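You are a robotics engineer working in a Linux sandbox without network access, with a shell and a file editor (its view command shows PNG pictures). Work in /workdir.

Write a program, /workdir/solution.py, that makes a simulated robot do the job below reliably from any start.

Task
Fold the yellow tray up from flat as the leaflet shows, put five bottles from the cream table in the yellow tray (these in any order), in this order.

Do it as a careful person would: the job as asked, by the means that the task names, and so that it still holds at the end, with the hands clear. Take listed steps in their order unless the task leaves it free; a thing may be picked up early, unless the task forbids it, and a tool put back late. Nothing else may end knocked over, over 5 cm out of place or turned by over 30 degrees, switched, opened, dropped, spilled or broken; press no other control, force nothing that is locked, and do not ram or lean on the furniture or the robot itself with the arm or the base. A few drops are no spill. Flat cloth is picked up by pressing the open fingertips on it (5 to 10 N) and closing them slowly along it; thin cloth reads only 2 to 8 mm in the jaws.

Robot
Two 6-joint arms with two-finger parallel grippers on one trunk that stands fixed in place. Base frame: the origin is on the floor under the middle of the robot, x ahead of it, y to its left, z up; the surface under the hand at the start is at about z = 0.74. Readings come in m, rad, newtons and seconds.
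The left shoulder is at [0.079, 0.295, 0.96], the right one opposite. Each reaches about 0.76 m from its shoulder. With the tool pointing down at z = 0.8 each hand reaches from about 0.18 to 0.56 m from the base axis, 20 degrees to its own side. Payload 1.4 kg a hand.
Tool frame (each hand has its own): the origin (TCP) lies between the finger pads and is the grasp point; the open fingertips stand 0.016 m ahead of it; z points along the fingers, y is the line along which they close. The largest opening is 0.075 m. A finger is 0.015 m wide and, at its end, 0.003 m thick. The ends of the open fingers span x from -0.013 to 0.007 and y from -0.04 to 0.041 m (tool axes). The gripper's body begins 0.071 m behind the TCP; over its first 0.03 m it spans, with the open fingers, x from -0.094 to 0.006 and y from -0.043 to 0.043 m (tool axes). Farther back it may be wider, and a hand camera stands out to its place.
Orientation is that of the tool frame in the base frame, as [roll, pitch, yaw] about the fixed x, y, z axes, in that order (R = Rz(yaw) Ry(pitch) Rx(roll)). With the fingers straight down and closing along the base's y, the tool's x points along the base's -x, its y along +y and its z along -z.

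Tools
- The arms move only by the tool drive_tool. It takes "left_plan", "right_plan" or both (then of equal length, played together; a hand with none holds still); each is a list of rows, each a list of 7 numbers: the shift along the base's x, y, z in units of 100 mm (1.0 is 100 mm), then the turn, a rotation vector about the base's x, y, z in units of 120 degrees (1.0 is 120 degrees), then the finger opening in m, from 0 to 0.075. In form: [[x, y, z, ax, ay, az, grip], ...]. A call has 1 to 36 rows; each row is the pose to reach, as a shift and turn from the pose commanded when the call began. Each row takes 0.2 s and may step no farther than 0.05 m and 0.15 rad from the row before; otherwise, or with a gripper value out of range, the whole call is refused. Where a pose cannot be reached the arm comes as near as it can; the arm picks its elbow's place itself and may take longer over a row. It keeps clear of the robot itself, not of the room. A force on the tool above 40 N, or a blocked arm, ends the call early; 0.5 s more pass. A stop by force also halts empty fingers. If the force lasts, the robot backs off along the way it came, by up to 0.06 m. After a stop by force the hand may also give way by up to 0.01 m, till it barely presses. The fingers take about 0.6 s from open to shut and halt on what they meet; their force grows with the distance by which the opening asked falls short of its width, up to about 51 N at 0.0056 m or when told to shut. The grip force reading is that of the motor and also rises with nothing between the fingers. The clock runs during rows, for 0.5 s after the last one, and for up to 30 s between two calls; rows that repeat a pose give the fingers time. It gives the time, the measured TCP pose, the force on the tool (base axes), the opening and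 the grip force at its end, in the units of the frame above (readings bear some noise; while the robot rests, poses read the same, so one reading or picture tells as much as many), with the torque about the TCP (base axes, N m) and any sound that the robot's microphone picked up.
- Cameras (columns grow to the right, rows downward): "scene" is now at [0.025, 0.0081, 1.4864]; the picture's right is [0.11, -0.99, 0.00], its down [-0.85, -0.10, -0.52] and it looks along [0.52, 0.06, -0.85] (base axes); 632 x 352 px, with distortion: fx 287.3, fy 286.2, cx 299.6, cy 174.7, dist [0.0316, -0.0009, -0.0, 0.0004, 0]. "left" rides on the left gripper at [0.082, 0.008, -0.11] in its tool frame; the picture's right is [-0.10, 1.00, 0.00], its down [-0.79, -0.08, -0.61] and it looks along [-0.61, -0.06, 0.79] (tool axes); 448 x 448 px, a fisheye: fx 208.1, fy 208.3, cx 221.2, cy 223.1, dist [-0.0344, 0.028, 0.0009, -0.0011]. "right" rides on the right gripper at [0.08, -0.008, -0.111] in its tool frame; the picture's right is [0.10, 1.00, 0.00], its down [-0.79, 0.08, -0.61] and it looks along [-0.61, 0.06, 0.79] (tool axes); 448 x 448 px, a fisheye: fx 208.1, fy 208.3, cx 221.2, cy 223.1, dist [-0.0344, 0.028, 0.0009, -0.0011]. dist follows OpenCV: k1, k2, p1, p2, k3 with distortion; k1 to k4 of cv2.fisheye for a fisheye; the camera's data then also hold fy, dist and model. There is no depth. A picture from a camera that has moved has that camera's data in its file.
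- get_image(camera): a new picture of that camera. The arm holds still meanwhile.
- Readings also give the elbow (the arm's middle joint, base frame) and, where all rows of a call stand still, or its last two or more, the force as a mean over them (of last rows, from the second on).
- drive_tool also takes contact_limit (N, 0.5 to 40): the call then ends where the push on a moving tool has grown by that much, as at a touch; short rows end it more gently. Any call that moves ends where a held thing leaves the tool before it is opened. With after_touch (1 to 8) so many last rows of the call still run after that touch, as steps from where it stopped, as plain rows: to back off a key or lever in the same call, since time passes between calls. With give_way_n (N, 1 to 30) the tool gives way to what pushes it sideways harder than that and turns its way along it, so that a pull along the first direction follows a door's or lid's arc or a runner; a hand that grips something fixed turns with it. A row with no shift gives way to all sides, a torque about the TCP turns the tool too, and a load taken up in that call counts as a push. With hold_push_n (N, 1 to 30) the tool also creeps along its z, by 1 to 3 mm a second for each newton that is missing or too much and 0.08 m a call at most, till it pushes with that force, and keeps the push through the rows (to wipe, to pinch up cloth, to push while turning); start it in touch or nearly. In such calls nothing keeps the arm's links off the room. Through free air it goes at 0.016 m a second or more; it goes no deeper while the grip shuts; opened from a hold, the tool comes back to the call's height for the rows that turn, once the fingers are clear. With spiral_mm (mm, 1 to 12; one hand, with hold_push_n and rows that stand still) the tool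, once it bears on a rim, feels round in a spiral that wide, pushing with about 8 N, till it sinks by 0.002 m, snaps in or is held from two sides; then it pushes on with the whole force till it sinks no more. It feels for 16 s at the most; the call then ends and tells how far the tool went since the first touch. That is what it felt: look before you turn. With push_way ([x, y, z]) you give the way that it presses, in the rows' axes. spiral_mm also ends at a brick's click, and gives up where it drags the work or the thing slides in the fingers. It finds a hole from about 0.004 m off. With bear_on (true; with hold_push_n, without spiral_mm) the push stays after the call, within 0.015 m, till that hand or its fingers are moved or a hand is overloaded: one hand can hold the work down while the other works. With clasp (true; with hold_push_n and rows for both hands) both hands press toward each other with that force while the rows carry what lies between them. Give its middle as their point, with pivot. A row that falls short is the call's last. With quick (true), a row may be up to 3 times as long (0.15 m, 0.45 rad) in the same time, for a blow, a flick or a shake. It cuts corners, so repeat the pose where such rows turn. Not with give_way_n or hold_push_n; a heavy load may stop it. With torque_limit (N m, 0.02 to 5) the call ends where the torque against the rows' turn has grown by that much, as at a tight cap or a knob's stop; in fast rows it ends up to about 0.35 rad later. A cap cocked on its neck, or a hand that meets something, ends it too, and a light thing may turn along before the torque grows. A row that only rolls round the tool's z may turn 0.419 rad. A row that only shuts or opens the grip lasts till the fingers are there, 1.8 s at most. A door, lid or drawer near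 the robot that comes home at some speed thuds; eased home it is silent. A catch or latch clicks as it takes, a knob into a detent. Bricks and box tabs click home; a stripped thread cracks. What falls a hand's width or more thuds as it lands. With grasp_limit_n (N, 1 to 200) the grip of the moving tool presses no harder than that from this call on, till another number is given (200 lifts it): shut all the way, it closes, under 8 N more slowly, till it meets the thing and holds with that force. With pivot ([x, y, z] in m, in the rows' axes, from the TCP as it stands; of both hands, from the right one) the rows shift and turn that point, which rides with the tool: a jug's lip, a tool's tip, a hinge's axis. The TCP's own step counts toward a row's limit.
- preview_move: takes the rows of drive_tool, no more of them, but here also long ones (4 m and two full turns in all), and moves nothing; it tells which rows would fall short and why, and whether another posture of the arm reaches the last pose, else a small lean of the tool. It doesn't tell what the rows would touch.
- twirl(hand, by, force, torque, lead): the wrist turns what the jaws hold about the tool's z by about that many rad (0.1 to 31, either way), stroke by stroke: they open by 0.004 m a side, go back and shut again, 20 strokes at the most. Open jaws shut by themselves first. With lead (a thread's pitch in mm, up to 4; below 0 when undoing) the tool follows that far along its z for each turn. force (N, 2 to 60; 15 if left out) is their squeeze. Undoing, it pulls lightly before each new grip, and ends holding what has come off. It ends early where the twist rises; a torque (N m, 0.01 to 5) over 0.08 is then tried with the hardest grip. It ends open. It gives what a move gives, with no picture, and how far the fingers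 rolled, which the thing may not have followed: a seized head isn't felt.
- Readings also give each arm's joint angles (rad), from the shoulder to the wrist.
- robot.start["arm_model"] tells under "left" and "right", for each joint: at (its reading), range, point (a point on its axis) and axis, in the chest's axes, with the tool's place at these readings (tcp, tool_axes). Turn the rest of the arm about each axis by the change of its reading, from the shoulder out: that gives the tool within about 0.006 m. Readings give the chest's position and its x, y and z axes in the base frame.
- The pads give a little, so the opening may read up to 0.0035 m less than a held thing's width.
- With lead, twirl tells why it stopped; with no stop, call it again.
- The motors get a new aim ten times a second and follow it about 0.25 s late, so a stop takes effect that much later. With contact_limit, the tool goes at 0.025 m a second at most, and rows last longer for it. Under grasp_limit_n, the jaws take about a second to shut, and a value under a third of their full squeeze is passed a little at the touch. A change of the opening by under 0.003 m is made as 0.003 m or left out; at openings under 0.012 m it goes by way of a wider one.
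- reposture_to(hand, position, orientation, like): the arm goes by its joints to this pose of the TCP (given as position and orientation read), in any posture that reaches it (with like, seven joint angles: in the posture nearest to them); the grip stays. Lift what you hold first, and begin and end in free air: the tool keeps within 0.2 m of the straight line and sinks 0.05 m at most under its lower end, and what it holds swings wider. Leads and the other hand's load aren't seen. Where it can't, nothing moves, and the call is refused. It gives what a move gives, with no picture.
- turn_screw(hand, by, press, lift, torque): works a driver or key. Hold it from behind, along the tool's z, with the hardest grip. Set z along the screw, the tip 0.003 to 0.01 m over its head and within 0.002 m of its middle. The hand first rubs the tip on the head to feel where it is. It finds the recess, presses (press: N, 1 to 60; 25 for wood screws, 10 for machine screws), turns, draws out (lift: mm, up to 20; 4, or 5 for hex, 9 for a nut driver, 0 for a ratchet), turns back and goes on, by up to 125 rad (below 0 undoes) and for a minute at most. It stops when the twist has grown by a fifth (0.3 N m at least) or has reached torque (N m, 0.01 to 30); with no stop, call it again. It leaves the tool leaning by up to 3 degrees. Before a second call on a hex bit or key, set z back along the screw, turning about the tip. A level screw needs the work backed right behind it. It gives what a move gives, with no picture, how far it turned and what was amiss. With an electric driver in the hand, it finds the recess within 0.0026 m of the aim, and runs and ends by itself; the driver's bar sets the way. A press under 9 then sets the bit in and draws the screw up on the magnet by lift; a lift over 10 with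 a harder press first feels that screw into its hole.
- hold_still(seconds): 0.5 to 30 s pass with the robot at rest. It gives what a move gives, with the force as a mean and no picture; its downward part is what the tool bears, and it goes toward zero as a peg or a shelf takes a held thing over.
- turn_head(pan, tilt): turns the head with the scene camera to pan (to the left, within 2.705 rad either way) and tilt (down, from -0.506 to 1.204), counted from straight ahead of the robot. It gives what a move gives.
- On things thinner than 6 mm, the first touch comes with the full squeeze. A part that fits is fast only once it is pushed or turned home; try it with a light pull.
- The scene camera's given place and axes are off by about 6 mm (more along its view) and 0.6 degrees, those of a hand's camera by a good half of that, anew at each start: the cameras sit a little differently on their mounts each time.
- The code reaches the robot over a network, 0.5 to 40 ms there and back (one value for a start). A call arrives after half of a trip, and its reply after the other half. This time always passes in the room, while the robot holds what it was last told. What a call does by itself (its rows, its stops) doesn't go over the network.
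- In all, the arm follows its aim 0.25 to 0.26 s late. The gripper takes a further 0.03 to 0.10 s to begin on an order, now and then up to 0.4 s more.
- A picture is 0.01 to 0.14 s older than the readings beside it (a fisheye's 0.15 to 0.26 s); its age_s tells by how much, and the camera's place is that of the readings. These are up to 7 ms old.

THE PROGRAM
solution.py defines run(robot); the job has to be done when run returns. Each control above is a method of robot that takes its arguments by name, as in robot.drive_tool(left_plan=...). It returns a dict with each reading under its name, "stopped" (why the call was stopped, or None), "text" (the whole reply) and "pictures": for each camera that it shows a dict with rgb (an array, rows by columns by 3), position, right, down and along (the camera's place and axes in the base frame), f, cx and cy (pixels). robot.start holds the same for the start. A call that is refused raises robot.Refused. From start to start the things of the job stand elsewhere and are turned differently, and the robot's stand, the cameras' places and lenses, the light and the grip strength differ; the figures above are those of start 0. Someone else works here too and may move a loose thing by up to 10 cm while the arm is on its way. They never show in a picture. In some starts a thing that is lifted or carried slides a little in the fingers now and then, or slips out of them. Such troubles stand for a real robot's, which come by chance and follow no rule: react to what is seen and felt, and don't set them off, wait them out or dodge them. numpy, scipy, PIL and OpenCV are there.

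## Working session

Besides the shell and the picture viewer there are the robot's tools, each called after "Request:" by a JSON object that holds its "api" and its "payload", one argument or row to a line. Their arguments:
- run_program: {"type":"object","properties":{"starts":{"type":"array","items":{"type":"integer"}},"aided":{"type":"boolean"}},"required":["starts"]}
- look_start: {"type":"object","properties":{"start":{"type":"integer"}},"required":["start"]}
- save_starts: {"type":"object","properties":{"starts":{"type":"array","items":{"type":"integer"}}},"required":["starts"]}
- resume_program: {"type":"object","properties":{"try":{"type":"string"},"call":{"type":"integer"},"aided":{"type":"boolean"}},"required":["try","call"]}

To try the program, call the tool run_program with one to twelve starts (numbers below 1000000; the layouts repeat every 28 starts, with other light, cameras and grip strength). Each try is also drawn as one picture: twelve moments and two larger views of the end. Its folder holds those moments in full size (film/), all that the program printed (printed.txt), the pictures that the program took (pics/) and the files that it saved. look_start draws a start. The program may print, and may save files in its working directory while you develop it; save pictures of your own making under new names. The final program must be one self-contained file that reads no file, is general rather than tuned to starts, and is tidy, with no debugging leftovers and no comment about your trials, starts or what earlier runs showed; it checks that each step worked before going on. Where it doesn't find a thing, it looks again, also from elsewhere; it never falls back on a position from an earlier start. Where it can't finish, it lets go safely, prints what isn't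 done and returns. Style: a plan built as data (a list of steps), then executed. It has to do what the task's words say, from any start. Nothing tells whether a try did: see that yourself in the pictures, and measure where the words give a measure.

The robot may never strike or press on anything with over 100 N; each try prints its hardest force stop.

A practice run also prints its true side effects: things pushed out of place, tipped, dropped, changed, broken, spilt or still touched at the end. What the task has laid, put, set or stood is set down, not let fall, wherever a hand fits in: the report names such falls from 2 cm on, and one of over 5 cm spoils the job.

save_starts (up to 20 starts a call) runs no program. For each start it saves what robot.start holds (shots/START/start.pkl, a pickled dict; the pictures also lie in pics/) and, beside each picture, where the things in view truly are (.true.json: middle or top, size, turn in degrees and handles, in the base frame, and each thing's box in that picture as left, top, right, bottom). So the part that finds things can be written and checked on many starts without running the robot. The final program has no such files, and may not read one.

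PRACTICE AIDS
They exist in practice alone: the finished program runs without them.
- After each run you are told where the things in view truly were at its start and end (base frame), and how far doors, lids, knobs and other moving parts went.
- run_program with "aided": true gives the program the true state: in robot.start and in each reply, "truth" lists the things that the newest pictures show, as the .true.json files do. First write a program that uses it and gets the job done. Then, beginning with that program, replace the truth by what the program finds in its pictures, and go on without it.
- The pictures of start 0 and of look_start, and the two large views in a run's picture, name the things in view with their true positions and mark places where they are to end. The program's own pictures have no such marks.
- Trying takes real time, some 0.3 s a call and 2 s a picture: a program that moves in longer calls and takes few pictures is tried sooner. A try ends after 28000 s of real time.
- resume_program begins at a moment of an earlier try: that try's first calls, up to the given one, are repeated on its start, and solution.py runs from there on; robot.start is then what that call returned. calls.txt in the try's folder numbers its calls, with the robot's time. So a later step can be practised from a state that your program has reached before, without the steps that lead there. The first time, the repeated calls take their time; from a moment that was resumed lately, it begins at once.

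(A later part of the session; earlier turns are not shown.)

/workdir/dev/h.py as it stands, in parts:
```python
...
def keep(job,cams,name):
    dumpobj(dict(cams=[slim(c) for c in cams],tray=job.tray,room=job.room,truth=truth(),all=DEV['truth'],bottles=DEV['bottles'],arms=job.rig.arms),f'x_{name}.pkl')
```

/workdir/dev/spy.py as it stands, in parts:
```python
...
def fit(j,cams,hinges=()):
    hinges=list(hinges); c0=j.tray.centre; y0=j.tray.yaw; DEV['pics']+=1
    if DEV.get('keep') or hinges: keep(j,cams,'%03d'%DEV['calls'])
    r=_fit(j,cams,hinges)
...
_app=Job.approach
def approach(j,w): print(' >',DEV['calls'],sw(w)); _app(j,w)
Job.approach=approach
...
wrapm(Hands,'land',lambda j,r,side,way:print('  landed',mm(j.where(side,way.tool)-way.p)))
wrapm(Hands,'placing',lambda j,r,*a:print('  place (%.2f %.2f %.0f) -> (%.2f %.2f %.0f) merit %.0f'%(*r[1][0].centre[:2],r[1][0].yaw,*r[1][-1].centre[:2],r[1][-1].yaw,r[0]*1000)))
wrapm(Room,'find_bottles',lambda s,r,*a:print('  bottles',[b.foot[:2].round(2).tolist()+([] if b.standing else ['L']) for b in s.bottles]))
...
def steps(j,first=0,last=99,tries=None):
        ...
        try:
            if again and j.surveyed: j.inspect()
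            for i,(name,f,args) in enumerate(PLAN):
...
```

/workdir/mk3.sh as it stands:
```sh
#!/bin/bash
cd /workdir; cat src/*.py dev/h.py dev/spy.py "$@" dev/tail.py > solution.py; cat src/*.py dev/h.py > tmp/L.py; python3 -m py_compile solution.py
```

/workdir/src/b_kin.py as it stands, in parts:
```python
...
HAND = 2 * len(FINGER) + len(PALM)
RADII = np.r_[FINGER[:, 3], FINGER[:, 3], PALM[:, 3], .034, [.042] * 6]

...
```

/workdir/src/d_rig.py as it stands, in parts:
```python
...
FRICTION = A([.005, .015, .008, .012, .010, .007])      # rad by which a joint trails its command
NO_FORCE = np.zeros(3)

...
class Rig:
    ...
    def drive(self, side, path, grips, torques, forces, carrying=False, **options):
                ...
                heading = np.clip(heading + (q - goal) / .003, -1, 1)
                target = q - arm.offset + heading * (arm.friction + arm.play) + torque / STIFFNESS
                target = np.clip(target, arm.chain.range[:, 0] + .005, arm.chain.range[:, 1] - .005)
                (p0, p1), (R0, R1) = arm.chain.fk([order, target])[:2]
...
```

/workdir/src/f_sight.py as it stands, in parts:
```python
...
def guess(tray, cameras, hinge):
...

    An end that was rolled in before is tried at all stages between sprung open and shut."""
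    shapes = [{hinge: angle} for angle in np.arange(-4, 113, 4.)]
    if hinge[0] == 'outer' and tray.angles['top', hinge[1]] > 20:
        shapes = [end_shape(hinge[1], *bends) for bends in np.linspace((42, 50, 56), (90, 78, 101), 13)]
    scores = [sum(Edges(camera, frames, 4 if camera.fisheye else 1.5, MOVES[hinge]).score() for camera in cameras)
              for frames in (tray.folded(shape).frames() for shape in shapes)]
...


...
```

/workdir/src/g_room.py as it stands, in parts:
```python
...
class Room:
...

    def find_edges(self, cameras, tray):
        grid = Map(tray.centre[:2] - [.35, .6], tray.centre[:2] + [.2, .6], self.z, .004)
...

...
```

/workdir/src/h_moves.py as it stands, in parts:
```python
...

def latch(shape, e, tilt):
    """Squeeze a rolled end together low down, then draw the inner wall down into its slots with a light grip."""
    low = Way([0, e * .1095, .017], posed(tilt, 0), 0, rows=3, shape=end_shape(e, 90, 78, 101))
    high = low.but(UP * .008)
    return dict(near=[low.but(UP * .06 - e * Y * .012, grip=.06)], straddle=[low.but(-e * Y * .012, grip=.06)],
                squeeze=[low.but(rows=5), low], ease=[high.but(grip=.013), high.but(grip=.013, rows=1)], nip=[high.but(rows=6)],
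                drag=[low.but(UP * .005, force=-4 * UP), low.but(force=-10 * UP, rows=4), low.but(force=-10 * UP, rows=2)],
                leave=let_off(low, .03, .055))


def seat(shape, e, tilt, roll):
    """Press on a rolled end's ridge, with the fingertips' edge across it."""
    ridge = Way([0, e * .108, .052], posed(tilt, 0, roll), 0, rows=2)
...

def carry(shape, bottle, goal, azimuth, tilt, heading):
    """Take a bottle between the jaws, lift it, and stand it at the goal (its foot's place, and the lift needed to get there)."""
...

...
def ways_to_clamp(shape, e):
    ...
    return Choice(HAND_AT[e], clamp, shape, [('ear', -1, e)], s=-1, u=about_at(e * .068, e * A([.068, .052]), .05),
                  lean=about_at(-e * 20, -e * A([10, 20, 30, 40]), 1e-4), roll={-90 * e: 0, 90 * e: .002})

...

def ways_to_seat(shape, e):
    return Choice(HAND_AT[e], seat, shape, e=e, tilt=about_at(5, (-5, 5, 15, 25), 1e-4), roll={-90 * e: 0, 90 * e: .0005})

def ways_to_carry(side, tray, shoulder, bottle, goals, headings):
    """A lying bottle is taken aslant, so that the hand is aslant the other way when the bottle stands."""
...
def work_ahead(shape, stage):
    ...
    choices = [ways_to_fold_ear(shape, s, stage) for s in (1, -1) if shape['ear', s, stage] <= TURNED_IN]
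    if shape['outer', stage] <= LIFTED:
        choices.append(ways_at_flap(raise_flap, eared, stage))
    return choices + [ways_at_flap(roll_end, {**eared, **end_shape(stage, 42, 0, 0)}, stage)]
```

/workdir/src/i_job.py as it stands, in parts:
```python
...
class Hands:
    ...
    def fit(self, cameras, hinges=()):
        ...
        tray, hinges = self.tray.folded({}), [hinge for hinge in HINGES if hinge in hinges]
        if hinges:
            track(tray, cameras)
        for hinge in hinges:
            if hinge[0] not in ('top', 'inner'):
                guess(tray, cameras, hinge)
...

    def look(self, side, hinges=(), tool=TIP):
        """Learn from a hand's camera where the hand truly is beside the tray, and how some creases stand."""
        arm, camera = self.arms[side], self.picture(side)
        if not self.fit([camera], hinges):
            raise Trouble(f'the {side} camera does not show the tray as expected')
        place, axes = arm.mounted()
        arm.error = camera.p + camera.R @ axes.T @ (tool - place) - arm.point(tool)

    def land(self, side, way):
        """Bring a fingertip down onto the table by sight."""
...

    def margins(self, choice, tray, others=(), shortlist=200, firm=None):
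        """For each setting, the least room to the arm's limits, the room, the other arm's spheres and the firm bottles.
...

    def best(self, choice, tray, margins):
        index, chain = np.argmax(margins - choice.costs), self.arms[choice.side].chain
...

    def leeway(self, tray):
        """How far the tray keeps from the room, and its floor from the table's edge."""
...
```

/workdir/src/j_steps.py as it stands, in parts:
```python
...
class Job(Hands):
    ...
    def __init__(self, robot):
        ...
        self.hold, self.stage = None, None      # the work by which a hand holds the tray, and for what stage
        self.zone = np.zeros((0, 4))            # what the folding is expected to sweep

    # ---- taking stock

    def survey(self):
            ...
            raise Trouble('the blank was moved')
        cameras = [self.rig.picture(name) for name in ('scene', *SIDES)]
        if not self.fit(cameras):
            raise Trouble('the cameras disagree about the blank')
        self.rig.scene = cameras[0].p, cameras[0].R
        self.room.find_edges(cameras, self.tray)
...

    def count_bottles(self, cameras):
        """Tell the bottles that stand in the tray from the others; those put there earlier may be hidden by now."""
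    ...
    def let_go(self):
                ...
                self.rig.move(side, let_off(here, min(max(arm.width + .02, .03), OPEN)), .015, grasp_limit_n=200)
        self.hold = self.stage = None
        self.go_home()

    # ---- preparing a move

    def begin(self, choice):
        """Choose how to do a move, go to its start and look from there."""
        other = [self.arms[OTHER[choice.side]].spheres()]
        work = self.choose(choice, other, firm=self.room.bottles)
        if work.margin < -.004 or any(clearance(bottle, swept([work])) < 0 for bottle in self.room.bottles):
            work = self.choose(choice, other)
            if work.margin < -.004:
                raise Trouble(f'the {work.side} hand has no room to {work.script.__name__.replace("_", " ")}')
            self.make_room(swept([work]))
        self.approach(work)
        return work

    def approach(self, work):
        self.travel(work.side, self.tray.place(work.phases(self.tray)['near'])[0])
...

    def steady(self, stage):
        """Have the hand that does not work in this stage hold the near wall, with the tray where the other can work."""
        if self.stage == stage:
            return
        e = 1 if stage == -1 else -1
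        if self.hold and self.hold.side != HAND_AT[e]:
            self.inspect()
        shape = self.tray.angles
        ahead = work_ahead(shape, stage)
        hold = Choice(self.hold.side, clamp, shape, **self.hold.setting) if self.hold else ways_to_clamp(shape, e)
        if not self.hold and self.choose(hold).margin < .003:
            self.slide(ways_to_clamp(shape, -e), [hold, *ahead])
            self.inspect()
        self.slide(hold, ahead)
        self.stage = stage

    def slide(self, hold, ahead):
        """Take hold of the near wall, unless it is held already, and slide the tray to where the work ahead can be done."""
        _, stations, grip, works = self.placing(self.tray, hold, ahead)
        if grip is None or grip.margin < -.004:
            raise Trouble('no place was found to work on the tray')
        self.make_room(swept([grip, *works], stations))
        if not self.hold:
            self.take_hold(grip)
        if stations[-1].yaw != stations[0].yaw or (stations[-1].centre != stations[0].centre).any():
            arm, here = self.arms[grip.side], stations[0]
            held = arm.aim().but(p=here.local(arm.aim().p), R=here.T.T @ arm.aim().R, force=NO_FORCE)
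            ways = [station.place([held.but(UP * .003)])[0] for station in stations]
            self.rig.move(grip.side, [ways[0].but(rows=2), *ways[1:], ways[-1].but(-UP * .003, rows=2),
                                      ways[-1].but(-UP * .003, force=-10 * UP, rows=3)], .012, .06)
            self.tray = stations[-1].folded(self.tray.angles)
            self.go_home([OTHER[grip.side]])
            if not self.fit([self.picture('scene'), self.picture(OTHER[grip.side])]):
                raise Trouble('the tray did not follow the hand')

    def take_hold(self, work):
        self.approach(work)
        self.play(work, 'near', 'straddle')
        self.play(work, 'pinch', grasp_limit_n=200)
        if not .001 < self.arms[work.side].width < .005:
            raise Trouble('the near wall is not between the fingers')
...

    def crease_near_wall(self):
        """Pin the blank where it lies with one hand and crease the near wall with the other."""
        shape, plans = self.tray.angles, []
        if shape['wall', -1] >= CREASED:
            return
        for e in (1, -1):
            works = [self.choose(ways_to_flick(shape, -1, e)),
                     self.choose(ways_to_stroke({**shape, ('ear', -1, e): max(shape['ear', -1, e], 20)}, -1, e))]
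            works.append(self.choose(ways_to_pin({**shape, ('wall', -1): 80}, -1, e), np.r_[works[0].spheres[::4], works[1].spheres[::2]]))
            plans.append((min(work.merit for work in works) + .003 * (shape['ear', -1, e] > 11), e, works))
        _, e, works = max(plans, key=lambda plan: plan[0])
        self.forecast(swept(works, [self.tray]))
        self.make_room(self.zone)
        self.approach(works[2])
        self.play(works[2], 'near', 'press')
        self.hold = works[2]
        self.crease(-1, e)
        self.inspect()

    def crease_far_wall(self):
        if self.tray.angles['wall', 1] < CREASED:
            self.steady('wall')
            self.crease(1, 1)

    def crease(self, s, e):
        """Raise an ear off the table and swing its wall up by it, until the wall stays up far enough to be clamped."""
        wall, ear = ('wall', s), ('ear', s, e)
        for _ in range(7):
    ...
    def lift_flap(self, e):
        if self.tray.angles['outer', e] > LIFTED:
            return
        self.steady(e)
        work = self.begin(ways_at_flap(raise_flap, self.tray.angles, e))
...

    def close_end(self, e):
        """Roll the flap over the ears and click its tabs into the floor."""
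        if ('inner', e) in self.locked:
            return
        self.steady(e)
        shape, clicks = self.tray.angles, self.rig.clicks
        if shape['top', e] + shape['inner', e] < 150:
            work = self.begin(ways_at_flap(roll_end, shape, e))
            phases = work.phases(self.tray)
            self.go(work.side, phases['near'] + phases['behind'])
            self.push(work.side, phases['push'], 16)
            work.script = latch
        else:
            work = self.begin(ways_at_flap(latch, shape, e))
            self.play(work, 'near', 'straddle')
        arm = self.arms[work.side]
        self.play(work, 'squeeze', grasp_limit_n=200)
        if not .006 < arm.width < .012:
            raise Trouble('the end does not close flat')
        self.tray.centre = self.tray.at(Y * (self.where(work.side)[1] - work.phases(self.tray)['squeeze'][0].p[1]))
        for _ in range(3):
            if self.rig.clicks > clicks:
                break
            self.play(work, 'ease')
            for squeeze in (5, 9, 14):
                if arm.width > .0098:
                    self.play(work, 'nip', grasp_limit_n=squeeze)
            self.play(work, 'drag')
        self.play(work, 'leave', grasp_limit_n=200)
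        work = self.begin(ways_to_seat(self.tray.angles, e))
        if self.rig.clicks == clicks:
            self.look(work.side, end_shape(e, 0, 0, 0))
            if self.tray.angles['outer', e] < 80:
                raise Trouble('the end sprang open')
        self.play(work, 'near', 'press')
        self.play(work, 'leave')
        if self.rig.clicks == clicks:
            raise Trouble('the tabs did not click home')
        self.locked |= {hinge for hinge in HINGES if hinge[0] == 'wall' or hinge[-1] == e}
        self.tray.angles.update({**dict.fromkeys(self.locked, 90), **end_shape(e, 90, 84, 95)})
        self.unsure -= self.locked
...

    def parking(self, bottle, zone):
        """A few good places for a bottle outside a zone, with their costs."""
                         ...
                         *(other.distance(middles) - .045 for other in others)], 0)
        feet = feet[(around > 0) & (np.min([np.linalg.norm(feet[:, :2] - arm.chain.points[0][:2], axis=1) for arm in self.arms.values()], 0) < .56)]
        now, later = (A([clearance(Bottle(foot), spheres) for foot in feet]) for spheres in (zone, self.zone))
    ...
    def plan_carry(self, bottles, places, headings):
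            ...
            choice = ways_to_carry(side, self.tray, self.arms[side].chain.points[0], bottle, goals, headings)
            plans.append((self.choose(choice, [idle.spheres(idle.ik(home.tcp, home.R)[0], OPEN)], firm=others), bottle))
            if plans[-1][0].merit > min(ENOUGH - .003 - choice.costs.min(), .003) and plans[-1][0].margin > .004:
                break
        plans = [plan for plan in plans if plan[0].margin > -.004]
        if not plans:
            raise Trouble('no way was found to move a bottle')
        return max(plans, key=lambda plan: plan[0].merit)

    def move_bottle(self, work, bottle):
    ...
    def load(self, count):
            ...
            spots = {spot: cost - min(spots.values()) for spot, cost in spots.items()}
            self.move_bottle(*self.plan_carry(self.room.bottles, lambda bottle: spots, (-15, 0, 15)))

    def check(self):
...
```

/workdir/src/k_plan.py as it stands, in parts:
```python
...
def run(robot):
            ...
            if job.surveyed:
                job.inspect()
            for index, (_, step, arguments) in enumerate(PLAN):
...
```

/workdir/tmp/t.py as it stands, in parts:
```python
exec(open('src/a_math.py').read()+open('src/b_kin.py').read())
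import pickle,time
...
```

```bash
cd /workdir && cat > dev/t19.py <<'E'
exec(open('/workdir/dev/u.py').read())
class R:
    class Refused(Exception): pass
j=load(R(),'075_start25','0'); arm=j.arms['right']
for s in (dict(v=0,u=-.14,tilt=40,lean=25),dict(v=-.02,u=-.14,tilt=40,lean=10),dict(v=-.02,u=-.14,tilt=25,lean=10),dict(v=-.02,u=-.14,tilt=25,lean=25),dict(v=-.02,u=-.14,tilt=10,lean=25)):
    w=j.tray.place(pin({},**s)['press'])[-1]; q=arm.chain.ik(w.tcp,w.R)[0]; dq=(arm.levers(q,w.tool)@w.force)/STIFFNESS
    (p0,p1),(R0,R1)=arm.chain.fk([q,q+dq])[:2]; print(s,dq.round(3),mm(p1-p0),mm(length(p1-p0)),length(rotvec(R1@R0.T)).round(3))
E
python3 dev/t19.py; grep -h " pin " runs/07[0-5]*/out.txt | cut -c1-90 | sort | uniq | head; grep -B3 "note: 80 " runs/04[24]*/out.txt runs/059*/out.txt runs/061*/out.txt | cut -c1-200 | head
```

```text
{'v': 0, 'u': -0.14, 'tilt': 40, 'lean': 25} [ 0.     0.121  0.072  0.208  0.065 -0.031] [ -76.4  -60.4 -118.1] 153.1 0.401
{'v': -0.02, 'u': -0.14, 'tilt': 40, 'lean': 10} [ 0.     0.118  0.07   0.196  0.013 -0.012] [ -77.   -59.3 -106.9] 144.5 0.385
{'v': -0.02, 'u': -0.14, 'tilt': 25, 'lean': 10} [ 0.     0.11   0.06   0.104  0.033 -0.013] [-51.  -42.9 -82.2] 105.9 0.275
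{'v': -0.02, 'u': -0.14, 'tilt': 25, 'lean': 25} [ 0.     0.111  0.062  0.114  0.096 -0.032] [-49.3 -48.  -91.1] 114.2 0.295
{'v': -0.02, 'u': -0.14, 'tilt': 10, 'lean': 25} [ 0.     0.098  0.049  0.011  0.117 -0.032] [-22.3 -35.  -69.7] 81.2 0.19
 > 159 right pin {'v': -0.04, 'u': -0.05, 'tilt': 10, 'lean': 10} m8
 > 165 right pin {'v': -0.04, 'u': -0.05, 'tilt': 10, 'lean': 10} m8
 > 171 right pin {'v': -0.04, 'u': -0.05, 'tilt': 10, 'lean': 10} m8
 > 177 right pin {'v': -0.04, 'u': -0.05, 'tilt': 10, 'lean': 10} m8
 > 50 left pin {'v': -0.04, 'u': 0.05, 'tilt': 10, 'lean': -10} m8
 > 50 right pin {'v': -0.0, 'u': -0.14, 'tilt': 40, 'lean': 25} m8
 > 51 left pin {'v': -0.04, 'u': 0.05, 'tilt': 10, 'lean': -10} m8
 > 51 right pin {'v': -0.04, 'u': -0.05, 'tilt': 10, 'lean': 10} m8
 > 52 right pin {'v': -0.04, 'u': -0.05, 'tilt': 10, 'lean': 10} m8
 > 59 right pin {'v': -0.02, 'u': -0.14, 'tilt': 40, 'lean': 10} m5
runs/044_start19/out.txt-  over 90 lag [16.2 -1.9  8.2] [-7.7 -0.4 -3.9] 56 w+=56 e++=36
runs/044_start19/out.txt-  over 100 lag [ 4.6 -2.4  7.2] [-8.3  0.1 -3.7] 52 w+=84 e++=36
runs/044_start19/out.txt-  over 110 lag [ 5.7 -2.5  1.8] [-8.9  0.6 -3.5] 52 w+=94 e++=36
runs/044_start19/out.txt:   note: 80 ['stopped in row 2 (left hand): the arm was blocked; the commanded pose is now the measured one']
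```

```bash
cd /workdir
python3 - <<'E'
exec(open('dev/ed.py').read())
sub('b_kin.py',"PALM[:, 3], .034, [.042] * 6]","PALM[:, 3], .048, [.042] * 6]")
sub('d_rig.py',"NO_FORCE = np.zeros(3)","STRAIN = .14                                            # rad; a joint that is held off by much more counts as blocked\nNO_FORCE = np.zeros(3)",
"""                target = q - arm.offset + heading * (arm.friction + arm.play) + torque / STIFFNESS
""","""                give = torque / STIFFNESS
                target = q - arm.offset + heading * (arm.friction + arm.play) + give / max(abs(give).max() / STRAIN, 1)
""")
sub('f_sight.py',"""    shapes = [{hinge: angle} for angle in np.arange(-4, 113, 4.)]
""","""    shapes = [{hinge: angle} for angle in np.arange(-4, 113 if hinge[0] == 'ear' else 93, 4.)]
""","""        shapes = [end_shape(hinge[1], *bends) for bends in np.linspace((42, 50, 56), (90, 78, 101), 13)]
""","""        stages = [*((outer, 50, 56) for outer in range(14, 42, 4)), *np.linspace((42, 50, 56), (90, 78, 101), 13)]
        shapes = [end_shape(hinge[1], *bends) for bends in stages]
""")
cut('h_moves.py',"def latch(shape","def carry(",'''def latch(shape, e, tilt):
    """Squeeze a rolled end together low down, ease the grip so that its tabs sink into their slots, and press its ridge."""
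    low = Way([0, e * .1095, .015], posed(tilt, 0), 0, rows=3, shape=end_shape(e, 90, 78, 101))
    wide, ridge = low.but(-e * Y * .011, grip=.034), low.but(p=[0, e * .1075, .052], rows=2)
    return dict(near=[wide.but(UP * .062, grip=.06)], straddle=[wide, wide.but(rows=1)], squeeze=[low.but(rows=5), low],
                ease=[low.but(grip=.0088, rows=1), low.but(grip=.0088)],
                above=[*let_off(low.but(grip=.012), .03, .055), ridge.but(UP * .015, rows=4), ridge.but(UP * .004, rows=3)],
                press=[ridge, ridge.but(force=-20 * UP, rows=5), ridge.but(force=-20 * UP)],
                leave=[ridge.but(rows=3), ridge.but(UP * .05, grip=.03)])


''')
cut('h_moves.py',"def ways_to_seat(","def ways_to_carry(","")
sub('h_moves.py',"lean=about_at(-e * 20, -e * A([10, 20, 30, 40]), 1e-4), roll","lean={-e * 10: .004, -e * 20: 0, -e * 30: .001, -e * 40: .002}, roll",
"""    if shape['outer', stage] <= LIFTED:
""","""    if shape['outer', stage] + shape['top', stage] <= LIFTED:
""")
cut('i_job.py',"    def look(self","    def land(",'''    def look(self, side, hinges=(), tool=TIP):
        """Learn from a hand's camera where the hand truly is beside the tray, and with the scene camera how some creases stand."""
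        arm, camera = self.arms[side], self.picture(side)
        if not self.fit([camera, self.picture('scene')] if hinges else [camera], hinges):
            raise Trouble(f'the {side} camera does not show the tray as expected')
        place, axes = arm.mounted()
        arm.error = camera.p + camera.R @ axes.T @ (tool - place) - arm.point(tool)

''')
sub('i_job.py',"""        if hinges:
            track(tray, cameras)
""","""        if hinges:
            track(tray, cameras, hinges)
            tray = tray.folded(self.tray.angles)
""")
cut('i_job.py',"    def margins(self","    def best(",'''    def margins(self, choice, tray, others=(), shortlist=200, firm=(), loose=None):
        """For each setting, the least room to the arm's limits, the room, the other arm's spheres and the bottles."""
        chain = self.arms[choice.side].chain
        q, room = chain.ik(tray.at(choice.p), tray.T @ choice.R)
        bound = np.minimum(room.min(1) / 10, choice.own)
        listed = np.argsort(choice.costs - np.minimum(bound, ENOUGH))[:shortlist]
        spheres = chain.spheres(q[listed], choice.grip[listed])
        gaps = [self.room.gaps(spheres).min(-1), self.room.bottle_gaps(spheres, BULK, firm, loose)]
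        margins = np.full(len(bound), -1.)
        margins[listed] = np.minimum(bound[listed], np.min(gaps + [apart(spheres, other) + .005 for other in others], (0, 2)))
        return np.minimum(margins, ENOUGH)

''')
cut('i_job.py',"    def leeway(self",None,'''    def leeway(self, tray, firm):
        """How far the tray keeps from the room and the bottles, and its floor from the table's edge."""
        floor, rim = tray.at(np.c_[PANELS['floor'][3], np.zeros(4)]), tray.rim()
        return min(self.room.gaps(rim, .004).min(), floor[:, 0].min() - self.room.near - .005, self.room.bottle_gaps(rim, .01, firm) - .002)

    def placing(self, tray, hold, choices, firm=()):
        """Where a hand with this hold should slide the tray for the work ahead: stations on the way, hold and works."""
        room, start, merit, best = self.room, self.leeway(tray, firm), -1, ([tray], None, [])
        places = [Tray([x, y, TABLE], yaw, tray.angles) for x in np.arange(max(room.near + .08, .34), .58, .02)
                  for y in np.arange(room.right + .2, min(room.left - .2, .3), .035) for yaw in range(-42, 43, 12)]
        efforts = [.01 * np.linalg.norm(place.centre - tray.centre) + 2e-5 * abs(place.yaw - tray.yaw) + .001 for place in places]
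        holding = self.margins(hold, tray, firm=firm)
        least = sum((choice.costs + np.maximum(ENOUGH - choice.own, 0)).min() for choice in choices)
        for cost, place in sorted([(0, tray), *zip(efforts, places)], key=lambda pair: pair[0]):
            if holding.max() - least - cost <= merit + .0015:
                break
            margin, works = min(holding.max(), self.leeway(place, firm) + .002), []
            for choice in choices:
                if margin - cost <= merit:
                    break
                works.append(self.best(choice, place, self.margins(choice, place, shortlist=6, firm=firm)))
                margin, cost = min(margin, works[-1].margin), cost + works[-1].margin - works[-1].merit
            if margin - cost > merit:
                stations = [Tray(tray.centre + (place.centre - tray.centre) * f, tray.yaw + (place.yaw - tray.yaw) * f, tray.angles)
                            for f in np.linspace(0, 1, 6)]
                margins = np.min([holding, *(self.margins(hold, station, firm=firm) for station in stations[1::2])], 0)
                grip = self.best(hold, tray, np.minimum(margins, margin))
                if grip.merit - cost > merit and min(self.leeway(station, firm) for station in stations) >= min(start, 0) - .002:
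                    merit, best = grip.merit - cost, (stations, grip, works)
        return best
''')
sub('g_room.py','''    def find_edges(''','''    def bottle_gaps(self, spheres, radii, firm, loose=None):
        """From each set of spheres to the nearest bottle. Loose ones can be set aside, so they count as a near miss at worst."""
        loose = [bottle for bottle in self.bottles if bottle not in firm] if loose is None else loose
        return np.min([np.ones(spheres.shape[:-2]), *(np.maximum((bottle.distance(spheres) - radii).min(-1), least)
                                                     for bottles, least in ((firm, -1), (loose, .005)) for bottle in bottles)], 0)

    def find_edges(''')
sub('j_steps.py',"""        self.zone = np.zeros((0, 4))            # what the folding is expected to sweep
""","""        self.zone = np.zeros((0, 4))            # what the folding is expected to sweep
        self.heard = 0                          # the clicks that are accounted for
""","""        cameras = [self.rig.picture(name) for name in ('scene', *SIDES)]
        if not self.fit(cameras):
            raise Trouble('the cameras disagree about the blank')
""","""        cameras, centre = [self.rig.picture(name) for name in ('scene', *SIDES)], self.tray.centre
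        if not self.fit(cameras):
            raise Trouble('the cameras disagree about the blank')
        for camera in cameras:
            camera.p = camera.p + centre - self.tray.centre
        self.tray.centre = centre
""","""    def count_bottles(self""","""    def recover(self):
        \"\"\"After a mishap, no crease is taken for granted that was ever bent.\"\"\"
        self.unsure |= {hinge for hinge, angle in self.tray.angles.items() if angle} - self.locked
        self.inspect()

    def count_bottles(self""",
"""        self.hold = self.stage = None
        self.go_home()
""","""        if self.hold and self.hold.script is clamp and not self.locked:
            self.tray.angles['wall', -1] = springback(100)
        self.hold = self.stage = None
        self.go_home()
""")
cut('j_steps.py',"    def begin(self","    def approach(",'''    def begin(self, choice):
        """Choose how to do a move, go to its start and look from there."""
        other = [self.arms[OTHER[choice.side]].spheres()]
        work = self.choose(choice, other, firm=self.room.bottles)
        if work.margin < -.004 or any(clearance(bottle, swept([work])) < -.002 for bottle in self.room.bottles):
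            zone = swept([self.choose(choice, other)], [self.tray])
            self.inspect()
            self.make_room(zone)
            raise Trouble(f'the {work.side} hand had no room to {work.script.__name__.replace("_", " ")}')
        self.approach(work)
        return work

''')
cut('j_steps.py',"    def steady(self","    def take_hold(",'''    def steady(self, stage):
        """Have the hand that does not work in this stage hold the near wall, with the tray where the other can work."""
        if self.stage == stage:
            return
        e = 1 if stage == -1 else -1
        stations, grip, ahead = None, None, work_ahead(self.tray.angles, stage)
        if self.hold and self.hold.side == HAND_AT[e]:
            hold = Choice(self.hold.side, clamp, self.tray.angles, **self.hold.setting)
            stations, grip, _ = self.placing(self.tray, hold, ahead, self.room.bottles)
        if grip and grip.margin > .002:
            self.slide(grip, stations)
        else:
            if self.hold:
                self.inspect()
            hold = ways_to_clamp(self.tray.angles, e)
            if self.choose(hold).margin < .003:
                self.fetch(ways_to_clamp(self.tray.angles, -e), [hold, *ahead])
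                self.inspect()
            self.fetch(hold, ahead)
        self.stage = stage

    def fetch(self, hold, ahead):
        """Take hold of the near wall and slide the tray to where the work ahead can be done."""
        def plan(firm):
            stations, grip, works = self.placing(self.tray, hold, ahead, firm)
            if grip is None or grip.margin < -.004:
                raise Trouble('no place was found to work on the tray')
            return (grip, stations), swept([grip, *works], stations)

        grip, stations = self.cleared(plan)
        self.take_hold(grip)
        self.slide(grip, stations)

    def slide(self, grip, stations):
        arm, here = self.arms[grip.side], stations[0]
        if stations[-1].yaw == here.yaw and (stations[-1].centre == here.centre).all():
            return
        held = arm.aim().but(p=here.local(arm.aim().p), R=here.T.T @ arm.aim().R, force=NO_FORCE)
        ways = [station.place([held.but(UP * .003)])[0] for station in stations]
        self.rig.move(grip.side, [ways[0].but(rows=2), *ways[1:], ways[-1].but(-UP * .003, rows=2),
                                  ways[-1].but(-UP * .003, force=-10 * UP, rows=3)], .012, .06)
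        self.tray = stations[-1].folded(self.tray.angles)
        self.go_home([OTHER[grip.side]])
        if not self.fit([self.picture('scene'), self.picture(OTHER[grip.side])]):
            raise Trouble('the tray did not follow the hand')

''')
cut('j_steps.py',"    def crease_near_wall(","    def crease_far_wall(",'''    def crease_near_wall(self):
        """Pin the blank where it lies with one hand and crease the near wall with the other."""
        shape = self.tray.angles
        if shape['wall', -1] >= CREASED:
            return

        def plan(firm):
            plans = []
            for e in (1, -1):
                raised = {**shape, ('ear', -1, e): max(shape['ear', -1, e], 20)}
                works = [self.choose(choice, firm=firm) for choice in (ways_to_flick(shape, -1, e), ways_to_stroke(raised, -1, e))]
                other = np.r_[works[0].spheres[::4], works[1].spheres[::2]]
                works.append(self.choose(ways_to_pin({**shape, ('wall', -1): 80}, -1, e), other, firm=firm))
                plans.append((min(work.merit for work in works) + .003 * (shape['ear', -1, e] > 11), e, works))
            _, e, works = max(plans, key=lambda plan: plan[0])
            return (e, works[2]), swept(works, [self.tray])

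        if not len(self.zone):
            self.forecast()
        e, work = self.cleared(plan)
        self.approach(work)
        self.play(work, 'near', 'press')
        self.hold = work
        self.crease(-1, e)
        self.inspect()

''')
sub('j_steps.py',"""        if self.tray.angles['outer', e] > LIFTED:
            return
""","""        if self.tray.angles['outer', e] + self.tray.angles['top', e] > LIFTED:
            return
""")
cut('j_steps.py',"    def close_end(","    def parking(",'''    def close_end(self, e):
        """Roll the flap over the ears and click its tabs into the floor."""
        if ('inner', e) in self.locked:
            return
        self.steady(e)
        for _ in range(3):
            shape = self.tray.angles
            if shape['outer', e] < 80 or shape['top', e] + shape['inner', e] < 150:
                work = self.begin(ways_at_flap(roll_end, shape, e))
                phases = work.phases(self.tray)
                self.go(work.side, phases['near'] + phases['behind'])
                self.push(work.side, phases['push'], 16)
                work.script = latch
            else:
                work = self.begin(ways_at_flap(latch, shape, e))
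            self.press_home(work)
            if self.rig.clicks > self.heard:
                self.heard = self.rig.clicks
                self.locked |= {hinge for hinge in HINGES if hinge[0] == 'wall' or hinge[-1] == e}
                self.tray.angles.update(dict.fromkeys(self.locked, 90))
                self.unsure -= self.locked
                return
            self.look(work.side, end_shape(e, 0, 0, 0))
        raise Trouble('the tabs did not click home')

    def press_home(self, work):
        """The squeeze also tells just where the ridge is."""
        side, arm, phases = work.side, self.arms[work.side], work.phases(self.tray)
        self.go(side, phases['straddle'])
        for _ in range(3):
            self.go(side, phases['squeeze'], grasp_limit_n=200)
            width, shift = arm.width, self.where(side)[1] - phases['squeeze'][0].p[1]
            self.go(side, phases['ease'])
            if self.rig.clicks > self.heard:
                break
        if not .006 < width < .012:
            raise Trouble('the end does not close flat')
        self.tray.centre = self.tray.at(Y * shift)
        self.go(side, phases['above'])
        miss = (phases['above'][-1].p - self.where(side)) * Y
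        self.go(side, [way.but(miss) for way in phases['press']])
        self.go(side, phases['leave'])

    # ---- bottles

    def forecast(self):
        """Reckon what the later stages will sweep, so that a bottle is seldom set aside twice."""
        tray, zones = self.tray.folded({('wall', -1): 45}), []
        for stage, e in (('wall', -1), (1, -1), (-1, 1)):
            hold, ahead = ways_to_clamp(tray.angles, e), work_ahead(tray.angles, stage)
            if self.margins(hold, tray).max() < .003:
                hold, ahead = ways_to_clamp(tray.angles, -e), [hold, *ahead]
            stations, grip, works = self.placing(tray, hold, ahead)
            zones.append(swept([grip, *works] if grip else [], stations))
            tray = stations[-1].folded(UPRIGHT if stage == 'wall' else {('ear', s, stage): 90 for s in (1, -1)})
        self.zone = np.concatenate(zones)

    def cleared(self, plan):
        """Make a plan and clear the zone that it sweeps; where a bottle cannot be moved, plan anew round it."""
        firm = []
        while True:
            result, zone = plan(firm)
            stuck = self.make_room(zone, firm)
            if not stuck:
                return result
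            firm += stuck

    def make_room(self, zone, firm=()):
        """Set aside the bottles that stand in a zone, and give those for which no way was found."""
        for _ in range(BOTTLES + 1):
            blocking = [bottle for bottle in self.room.bottles if bottle not in firm and clearance(bottle, zone) < .006]
            plan = self.plan_carry(blocking, lambda bottle: self.parking(bottle, zone), (-45, 0, 45))
            if not plan:
                break
            self.move_bottle(*plan)
        return blocking

''')
sub('j_steps.py',"for arm in self.arms.values()], 0) < .56)]","for arm in self.arms.values()], 0) < .6)]",
"""        plans = [plan for plan in plans if plan[0].margin > -.004]
        if not plans:
            raise Trouble('no way was found to move a bottle')
        return max(plans, key=lambda plan: plan[0].merit)
""","""        return max((plan for plan in plans if plan[0].margin > -.004), key=lambda plan: plan[0].merit, default=None)
""","OPEN)], firm=others), bottle))","OPEN)], firm=others, loose=()), bottle))",
"""            self.move_bottle(*self.plan_carry(self.room.bottles, lambda bottle: spots, (-15, 0, 15)))
""","""            plan = self.plan_carry(self.room.bottles, lambda bottle: spots, (-15, 0, 15))
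            if not plan:
                raise Trouble('no way was found to move a bottle')
            self.move_bottle(*plan)
""")
sub('k_plan.py',"job.inspect()","job.recover()")
sub('dev/spy.py',"if again and j.surveyed: j.inspect()","if again and j.surveyed: j.recover()",
"""merit %.0f'%(*r[1][0].centre[:2],r[1][0].yaw,*r[1][-1].centre[:2],r[1][-1].yaw,r[0]*1000)))""","""margin %.0f'%(*r[0][0].centre[:2],r[0][0].yaw,*r[0][-1].centre[:2],r[0][-1].yaw,r[1].margin*1000 if r[1] else -99)))""",
"if DEV.get('keep') or hinges: keep(j,cams,'%03d'%DEV['calls'])","DEV['hinges']=hinges\n    if DEV.get('keep') or hinges: keep(j,cams,'%03d'%DEV['calls'])")
sub('dev/h.py',"arms=job.rig.arms),","arms=job.rig.arms,hinges=DEV.get('hinges')),")
E
./mk3.sh dev/z3.py; ls runs/*/ck_0.pkl runs/068*/*.pkl | head -30
```

```text
runs/068_start12/ck_cal.pkl
runs/068_start12/x_first.pkl
runs/068_start12/x_survey.pkl
runs/068_start14/ck_cal.pkl
runs/068_start14/x_first.pkl
runs/068_start14/x_survey.pkl
runs/068_start16/ck_cal.pkl
runs/068_start16/x_first.pkl
runs/068_start16/x_survey.pkl
runs/068_start21/ck_cal.pkl
runs/068_start21/x_first.pkl
runs/068_start21/x_survey.pkl
runs/068_start25/ck_cal.pkl
runs/068_start25/x_first.pkl
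runs/068_start25/x_survey.pkl
runs/068_start26/ck_cal.pkl
runs/068_start26/x_first.pkl
runs/068_start26/x_survey.pkl
runs/070_start19/ck_0.pkl
runs/074_start19/ck_0.pkl
runs/075_start0/ck_0.pkl
runs/075_start14/ck_0.pkl
runs/075_start25/ck_0.pkl
runs/075_start8/ck_0.pkl
```

```bash
cd /workdir && python3 - <<'E'
exec(open('dev/u.py').read())
st,tray,b,th=lay(14)
for k,t in th.items():
    if 'tray ' not in k[0]: print(k[0],{a:v for a,v in t.items() if a not in('name','box')})
E
ls dev; cat dev/t9.py 2>/dev/null | head -30
```

```text
yellow tray {'centre': [0.538, 0.076, 0.741], 'size': [0.226, 0.138, 0.003], 'yaw': -79.0, 'tilt': 0, 'foot_top_z': [0.74, 0.743]}
bottle {'centre': [0.5, 0.323, 0.778], 'size': [0.038, 0.038, 0.076], 'yaw': -56.0, 'tilt': 0, 'foot_top_z': [0.74, 0.816]}
bottle {'centre': [0.693, -0.197, 0.778], 'size': [0.038, 0.038, 0.076], 'yaw': -83.0, 'tilt': 0, 'foot_top_z': [0.74, 0.816]}
bottle {'centre': [0.539, -0.209, 0.778], 'size': [0.038, 0.038, 0.076], 'yaw': 159.0, 'tilt': 0, 'foot_top_z': [0.74, 0.816]}
bottle {'centre': [0.662, 0.394, 0.778], 'size': [0.038, 0.038, 0.076], 'yaw': 59.0, 'tilt': 0, 'foot_top_z': [0.74, 0.816]}
bottle {'centre': [0.578, 0.401, 0.778], 'size': [0.038, 0.038, 0.076], 'yaw': -15.0, 'tilt': 0, 'foot_top_z': [0.74, 0.816]}
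cam0.py
e1.py
e10.py
e11.py
e12.py
e13.py
e14.py
e15.py
e16.py
e17.py
e18.py
e19.py
e2.py
e20.py
e21.py
e22.py
e3.py
e4.py
e5.py
e6.py
e7.py
e8.py
e9.py
ed.py
fit0.py
h.py
lib0.py
lib1.py
lib2.py
mon.sh
mont.py
quiet.py
spy.py
t1.py
t10.py
t11.py
t12.py
t13.py
t14.py
t15.py
t16.py
t17.py
t18.py
t19.py
t2.py
t3.py
t4.py
t5.py
t6.py
t7.py
t8.py
t9.py
tail.py
tips.py
tops.py
tray0.py
u.py
x0.py
x1.py
x2.py
x3.py
x4.py
x5.py
x_roll.py
y0.py
y1.py
y2.py
z1.py
z2.py
z3.py
zr.py
__name__='x'; exec(open('/workdir/dev/t8.py').read())
def why(j,c,i,tray=None):
    t=tray or j.tray; ch=j.arms[c.side].chain; q,room=ch.ik(t.at(c.p[i]),t.T@c.R[i]); S=ch.spheres(q,c.grip[i]); g=j.room.gaps(S)
    lim=np.minimum(q-ch.range[:,0],ch.range[:,1]-q)
    print(c.settings[i],'own',mm(c.own[i]),'\n reach',(room*100).round().astype(int),lim.argmin(1),'\n room',mm(g.min(1)).astype(int),g.argmin(1))
if len(sys.argv)>1 and sys.argv[1]=='a':
    j=fake(23); flat=j.tray.angles; print(vars(j.room))
    for e in(1,-1):
        c=ways_to_stroke({**flat,('ear',-1,e):20},-1,e); m=j.margins(c,j.tray); why(j,c,np.argmax(m-c.costs))
        c=ways_to_flick(flat,-1,e); m=j.margins(c,j.tray); why(j,c,np.argmax(m-c.costs))
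if len(sys.argv)>1 and sys.argv[1]=='p':
    for n in map(int,sys.argv[2:]):
        j=fake(n); t=j.tray; t.angles['wall',-1]=42; t0=time.time(); o='%2d near %.2f r %.2f '%(n,j.room.near,j.room.right)+tp(t)
        for stage,e in(('wall',-1),(1,-1),(-1,1)):
            C=work_ahead(t.angles,stage); m,st,g,ws=j.placing(t,ways_to_clamp(t.angles,e),C); t=st[-1]
            o+=' | %s m%.0f h%d,%d '%(tp(t),m*1000,g.setting['lean'],g.margin*1000)+','.join('%d'%(w.margin*1000) for w in ws)+(' top %d/%d'%(ws[2].setting['top'],ws[0].setting['top']) if stage=='wall' else '')
            t=t.folded(UPRIGHT if stage=='wall' else {**{(k,1):90 for k in('outer','top','inner')},('ear',1,1):90,('ear',-1,1):90})
        print(o,'%.0fs'%(time.time()-t0),flush=True)
```

```bash
cd /workdir && cat dev/t8.py | head -30
```

```text
exec(open('/workdir/dev/u.py').read())
def fake(n,seed=0):
    st,t,b,th=lay(n); j=Hands(Fake(st)); j.tray=t; rng=np.random.default_rng(n+100*seed); r=j.room=Room(t)
    r.near=float(np.clip(t.centre[0]-rng.uniform(.10,.2),.23,.40)); r.left=max(b[:,1].max()+.05,t.centre[1]+.33,.37); r.right=min(r.left-.785,b[:,1].min()-.04)
    ax=about(UP,rng.uniform(-22,22)); pts=np.concatenate(t.outlines())@ax; fr=max(pts[:,0].max()+.012,(t.centre@ax)[0]+rng.uniform(.17,.24)); cy=(t.centre@ax)[1]+.06
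    r.leaflet=ax[:2,:2],A([fr,cy-.22,0]),A([fr+.15,cy+.22,1.02]); j.surveyed=True; j.b=b
    return j
def sh(w): return '%s %d'%({k:int(v) if abs(v)>1 else round(float(v),3) for k,v in w.setting.items() if k not in('s','e')},w.margin*1000)
def tp(t): return '(%.2f %.2f %d)'%(*t.centre[:2],t.yaw)
if __name__=='__main__' and len(sys.argv)>1 and sys.argv[1]=='near':
    t0=time.time(); flat=Tray([0,0,0],0).angles
    C={e:(ways_to_flick(flat,-1,e),ways_to_stroke({**flat,('ear',-1,e):20},-1,e),ways_to_pin({**flat,('wall',-1):80},-1,e),ways_to_clamp({**flat,('wall',-1):40},e)) for e in(1,-1)}; print(time.time()-t0)
    for n in range(28):
        j=fake(n); o=''
        for e in(1,-1):
            f,s=j.choose(C[e][0]),j.choose(C[e][1]); p=j.choose(C[e][2],np.r_[f.spheres[::4],s.spheres[::2]],shortlist=150); c=j.choose(C[e][3])
            o+=' | fl %2d %3d st %d %d %3d pin %3d clamp %3d'%(f.setting['tilt'],f.margin*1000,s.setting['tilt'],s.setting['top'],s.margin*1000,p.margin*1000,c.margin*1000)
        print('%2d'%n,tp(j.tray),o)
    print(time.time()-t0)
```

```bash
cd /workdir && cat > dev/dry.py <<'E'
# dry run of the planning from ck_0 checkpoints:  dry.py [-v] RUN...
exec(open('/workdir/dev/u.py').read())
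V='-v' in sys.argv
class R:
    class Refused(Exception): pass
def dry(run,ck='0'):
    j=load(R(),run,ck); log=[]; S=dict(w=.003); j.heard=0; j.zone=np.zeros((0,4))
    fresh=Job.__new__(Job)
    def drive(side,path,grips,torques,forces,**k):
        a=j.arms[side]; a.goal=a.order=path[-1]; a.read=path[-1]-a.offset; a.heading=np.zeros(6); a.grip=grips[-1]; a.force=forces[-1]; a.width=max(a.grip,S['w'])
        g=apart(a.chain.spheres(A(path),A(grips)),j.arms[OTHER[side]].spheres()).min()
        if g<0: log.append('ARMS%d'%(g*1000))
    j.rig.drive=drive; j.rig.wait=lambda s:0; j.rig.picture=lambda n:None; j.picture=lambda n:None
    def fit(c,h=()): j.unsure-=set(h); return True
    j.fit=fit; j.look=lambda *a,**k:None; j.count_bottles=lambda c:None; j.land=lambda side,way:j.go(side,[way]); j.push=lambda side,ways,l:j.go(side,ways)
    def inspect(): j.let_go(); log.append('|')
    j.inspect=inspect; globals()['refine']=lambda *a:1
    def approach(w):
        S['w']={'latch':.009,'roll_end':.009}.get(w.script.__name__,.003); Job.approach(j,w)
        log.append(w.script.__name__[:2]+(str(w.setting['top']) if 'top' in w.setting else '')+(':%d'%(w.margin*1000) if w.margin<.004 else ''))
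        if V: print(w.side,w.script.__name__,w.setting,round(w.margin*1000))
    j.approach=approach
    def mb(w,b):
        S['w']=.037; f=b.foot.copy(); Job.move_bottle(j,w,b); log.append(('B' if w.setting['goal'][2]>0 else 'park')+w.side[0]+'t%d'%w.setting['tilt']+(':%d'%(w.margin*1000) if w.margin<.003 else ''))
        if V: print('bottle',f,b.foot,w.setting,round(w.margin*1000))
    j.move_bottle=mb
    def ph(w): Job.press_home(j,w); j.rig.clicks+=1
    j.press_home=ph
    def slide(g,st):
        Job.slide(j,g,st); log.append('(%.2f %.2f %d)'%(*j.tray.centre[:2],j.tray.yaw))
    j.slide=slide
    t0=time.time(); head='(%.2f %.2f %d)'%(*j.tray.centre[:2],j.tray.yaw); bad=0
    while bad<3:
        try:
            for name,f,args in PLAN: getattr(j,f.__name__)(*args)
            break
        except Trouble as t:
            log.append('!!%s: %s!!'%(name,t)); bad+=1
            try: j.inspect()
            except Trouble as t: log.append('!!%s!!'%t)
    print(run,'OK' if not bad else 'BAD%d'%bad,'%ds'%(time.time()-t0),head,' '.join(log) if bad or V or '-l' in sys.argv else ' '.join(l for l in log if ':' in l or 'ARMS' in l or 'park' in l),flush=True); return j
if __name__=='__main__':
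    names=[a for a in sys.argv[1:] if a[0]!='-']
    if names==['all']:
        d={int(r.split('start')[1])%28:os.path.basename(r) for r in runs() if os.path.exists(r+'/ck_0.pkl')}; names=[d[k] for k in sorted(d)]
    for r in names: dry(r)
E
python3 dev/dry.py -l all
```

```text
075_start0 BAD3 70s (0.46 0.11 27) parklt15 pi fl st55 st75 | cl (0.39 0.07 6) fl st50 st75 ov140 (0.39 0.07 6) fo fo | cl (0.39 0.14 -6) fo fo ra | cl (0.39 0.07 -6) ra ro | cl (0.39 0.07 -6) ro | Brt0 Brt42 Blt0 Blt30:-1 !!put bottle 5 in the tray: no way was found to move a bottle!! | !!put bottle 5 in the tray: no way was found to move a bottle!! | !!put bottle 5 in the tray: no way was found to move a bottle!! |
075_start8 OK 70s (0.46 0.02 -3) parklt15 pi fl st85 | cl (0.44 0.04 6) fl st40 st55 st65 st70 st75 ov140 (0.48 0.04 42) fo fo | cl (0.48 0.08 -30) fo fo ra | cl (0.46 0.01 -18) ra ro | cl (0.46 0.04 -18) ro | Blt15 Brt0 Blt15 Brt30 Blt30:-3 |
075_start14 BAD3 63s (0.54 0.08 11) pi fl st75 | cl (0.49 0.07 6) fl st50 st70 st80 ov143 ARMS0 (0.53 0.07 30) fo fo | cl (0.53 0.07 -30) fo fo ra | cl (0.53 0.04 30) ra ro | cl (0.51 0.07 18) ro | Blt0 Brt42 Blt15 !!put bottle 4 in the tray: no way was found to move a bottle!! | !!put bottle 4 in the tray: no way was found to move a bottle!! | !!put bottle 4 in the tray: no way was found to move a bottle!! |Traceback (most recent call last):
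  File "/workdir/dev/dry.py", line 46, in <module>
    for r in names: dry(r)
                    ~~~^^^
  File "/workdir/dev/dry.py", line 35, in dry
    for name,f,args in PLAN: getattr(j,f.__name__)(*args)
                             ~~~~~~~~~~~~~~~~~~~~~^^^^^^^
  File "<string>", line 1653, in crease_near_wall
  File "<string>", line 1671, in crease
  File "<string>", line 1572, in play
  File "<string>", line 1290, in go
AttributeError: 'Job' object has no attribute 'locked'. Did you mean: 'loaded'?
```

```bash
cd /workdir && sed -i "s/j.heard=0; j.zone/j.heard=0; j.locked=set(); j.zone/" dev/dry.py && cat > dev/t20.py <<'E'
__name__='x'; exec(open('/workdir/dev/dry.py').read())
def why(j,c,i,firm=()):
    t=j.tray; ch=j.arms[c.side].chain; q,room=ch.ik(t.at(c.p[i]),t.T@c.R[i]); S=ch.spheres(q,c.grip[i]); g=j.room.gaps(S)
    lim=np.minimum(q-ch.range[:,0],ch.range[:,1]-q)
    print({k:np.round(v,3) for k,v in c.settings[i].items() if k!='bottle'},'own',mm(c.own[i]),'\n reach',(room*100).round().astype(int),'\n room',mm(g.min(1)).astype(int),'\n bott',mm(j.room.bottle_gaps(S,BULK,firm,())).astype(int))
j=dry(sys.argv[1]); dumpobj_=j
print('loaded',[b.foot for b in j.loaded],'room',j.room.near,j.room.left,j.room.right)
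spots={(v,u,CARD,.095):0 for v,u in SPOTS if all(b.distance(A([v,u,.03]))>RADIUS for b in j.loaded)}
for b in j.room.bottles:
    side='left' if b.foot[1]>0 else 'right'; print(b.foot,side); others=[o for o in j.bottles() if o is not b]
    c=ways_to_carry(side,j.tray,j.arms[side].chain.points[0],b,spots,(-15,0,15)); m=j.margins(c,j.tray,firm=others,loose=(),shortlist=1000); print(len(m),m.max()); why(j,c,np.argmax(m),others)
E
python3 dev/t20.py 075_start0 > tmp/a.txt & python3 dev/t20.py 075_start14 > tmp/b.txt; wait; cut -c1-250 tmp/a.txt tmp/b.txt | grep -v "^075"
```

```text
loaded [array([-0.027, -0.064,  0.003]), array([-0.027,  0.064,  0.003]), array([0.   , 0.   , 0.003]), array([0.027, 0.064, 0.003])] room 0.2931013622724952 0.47712965808633967 -0.306870341913661
[0.4426 0.4178 0.74  ] left
108 -0.006303763168268965
{'goal': array([ 0.027, -0.064,  0.003,  0.095]), 'azimuth': np.float64(103.085), 'tilt': np.int64(30), 'heading': np.int64(-15)} own 7.3 
 reach [ 55  55  55  55  52  74  89 100 102 126 125 125 125 125 123 108  52  55  55  55  55  55] 
 room [ -6  -6  -6  -3  -3  97 147 117 118  98  98  98  98  98  99 111  -3  -3  -3  -5  -5  -5] 
 bott [135 117 110 110 151  91  68  45  55   4  -1  -1  -1  -3  16  43 151 112 110 110 119 141]
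loaded [array([-0.027,  0.064,  0.003]), array([-0.027, -0.064,  0.003]), array([0.027, 0.064, 0.003])] room 0.3897024472824887 0.4844085899565709 -0.3035914100434298
[ 0.6982 -0.1937  0.74  ] right
216 -0.004147379198780998
{'goal': array([ 0.027, -0.064,  0.003,  0.095]), 'azimuth': np.float64(-28.541), 'tilt': np.int64(42), 'heading': np.int64(0)} own 3.8 
 reach [ 2  9 11 11 -3 21 39 50 55 72 73 73 73 73 68 59 -3 11 11 11  8  0] 
 room [ 81  73  68  86 111  98  98 125 155 155 155 155 155 151 151 151 111  89  86  76  82  92] 
 bott [138 128 126 126 148 113  88  77  59   4  -4  -4  -4   3  25  52 148 126 126 126 128 142]
[0.6633 0.4011 0.74  ] left
216 -0.004148910092206758
{'goal': array([ 0.027, -0.064,  0.003,  0.095]), 'azimuth': np.float64(31.518), 'tilt': np.int64(42), 'heading': np.int64(0)} own 3.8 
 reach [12 19 23 23  6 38 53 51 32 49 51 51 51 51 46 36  6 22 23 23 19 10] 
 room [ 15  15  15  30  30 126 136 147 155 155 155 155 155 151 151 151  30  30  30  20  20  20] 
 bott [123 112 110 110 136  71  57  64  59   4  -4  -4  -4   3  25  52 136 110 110 110 113 128]
```

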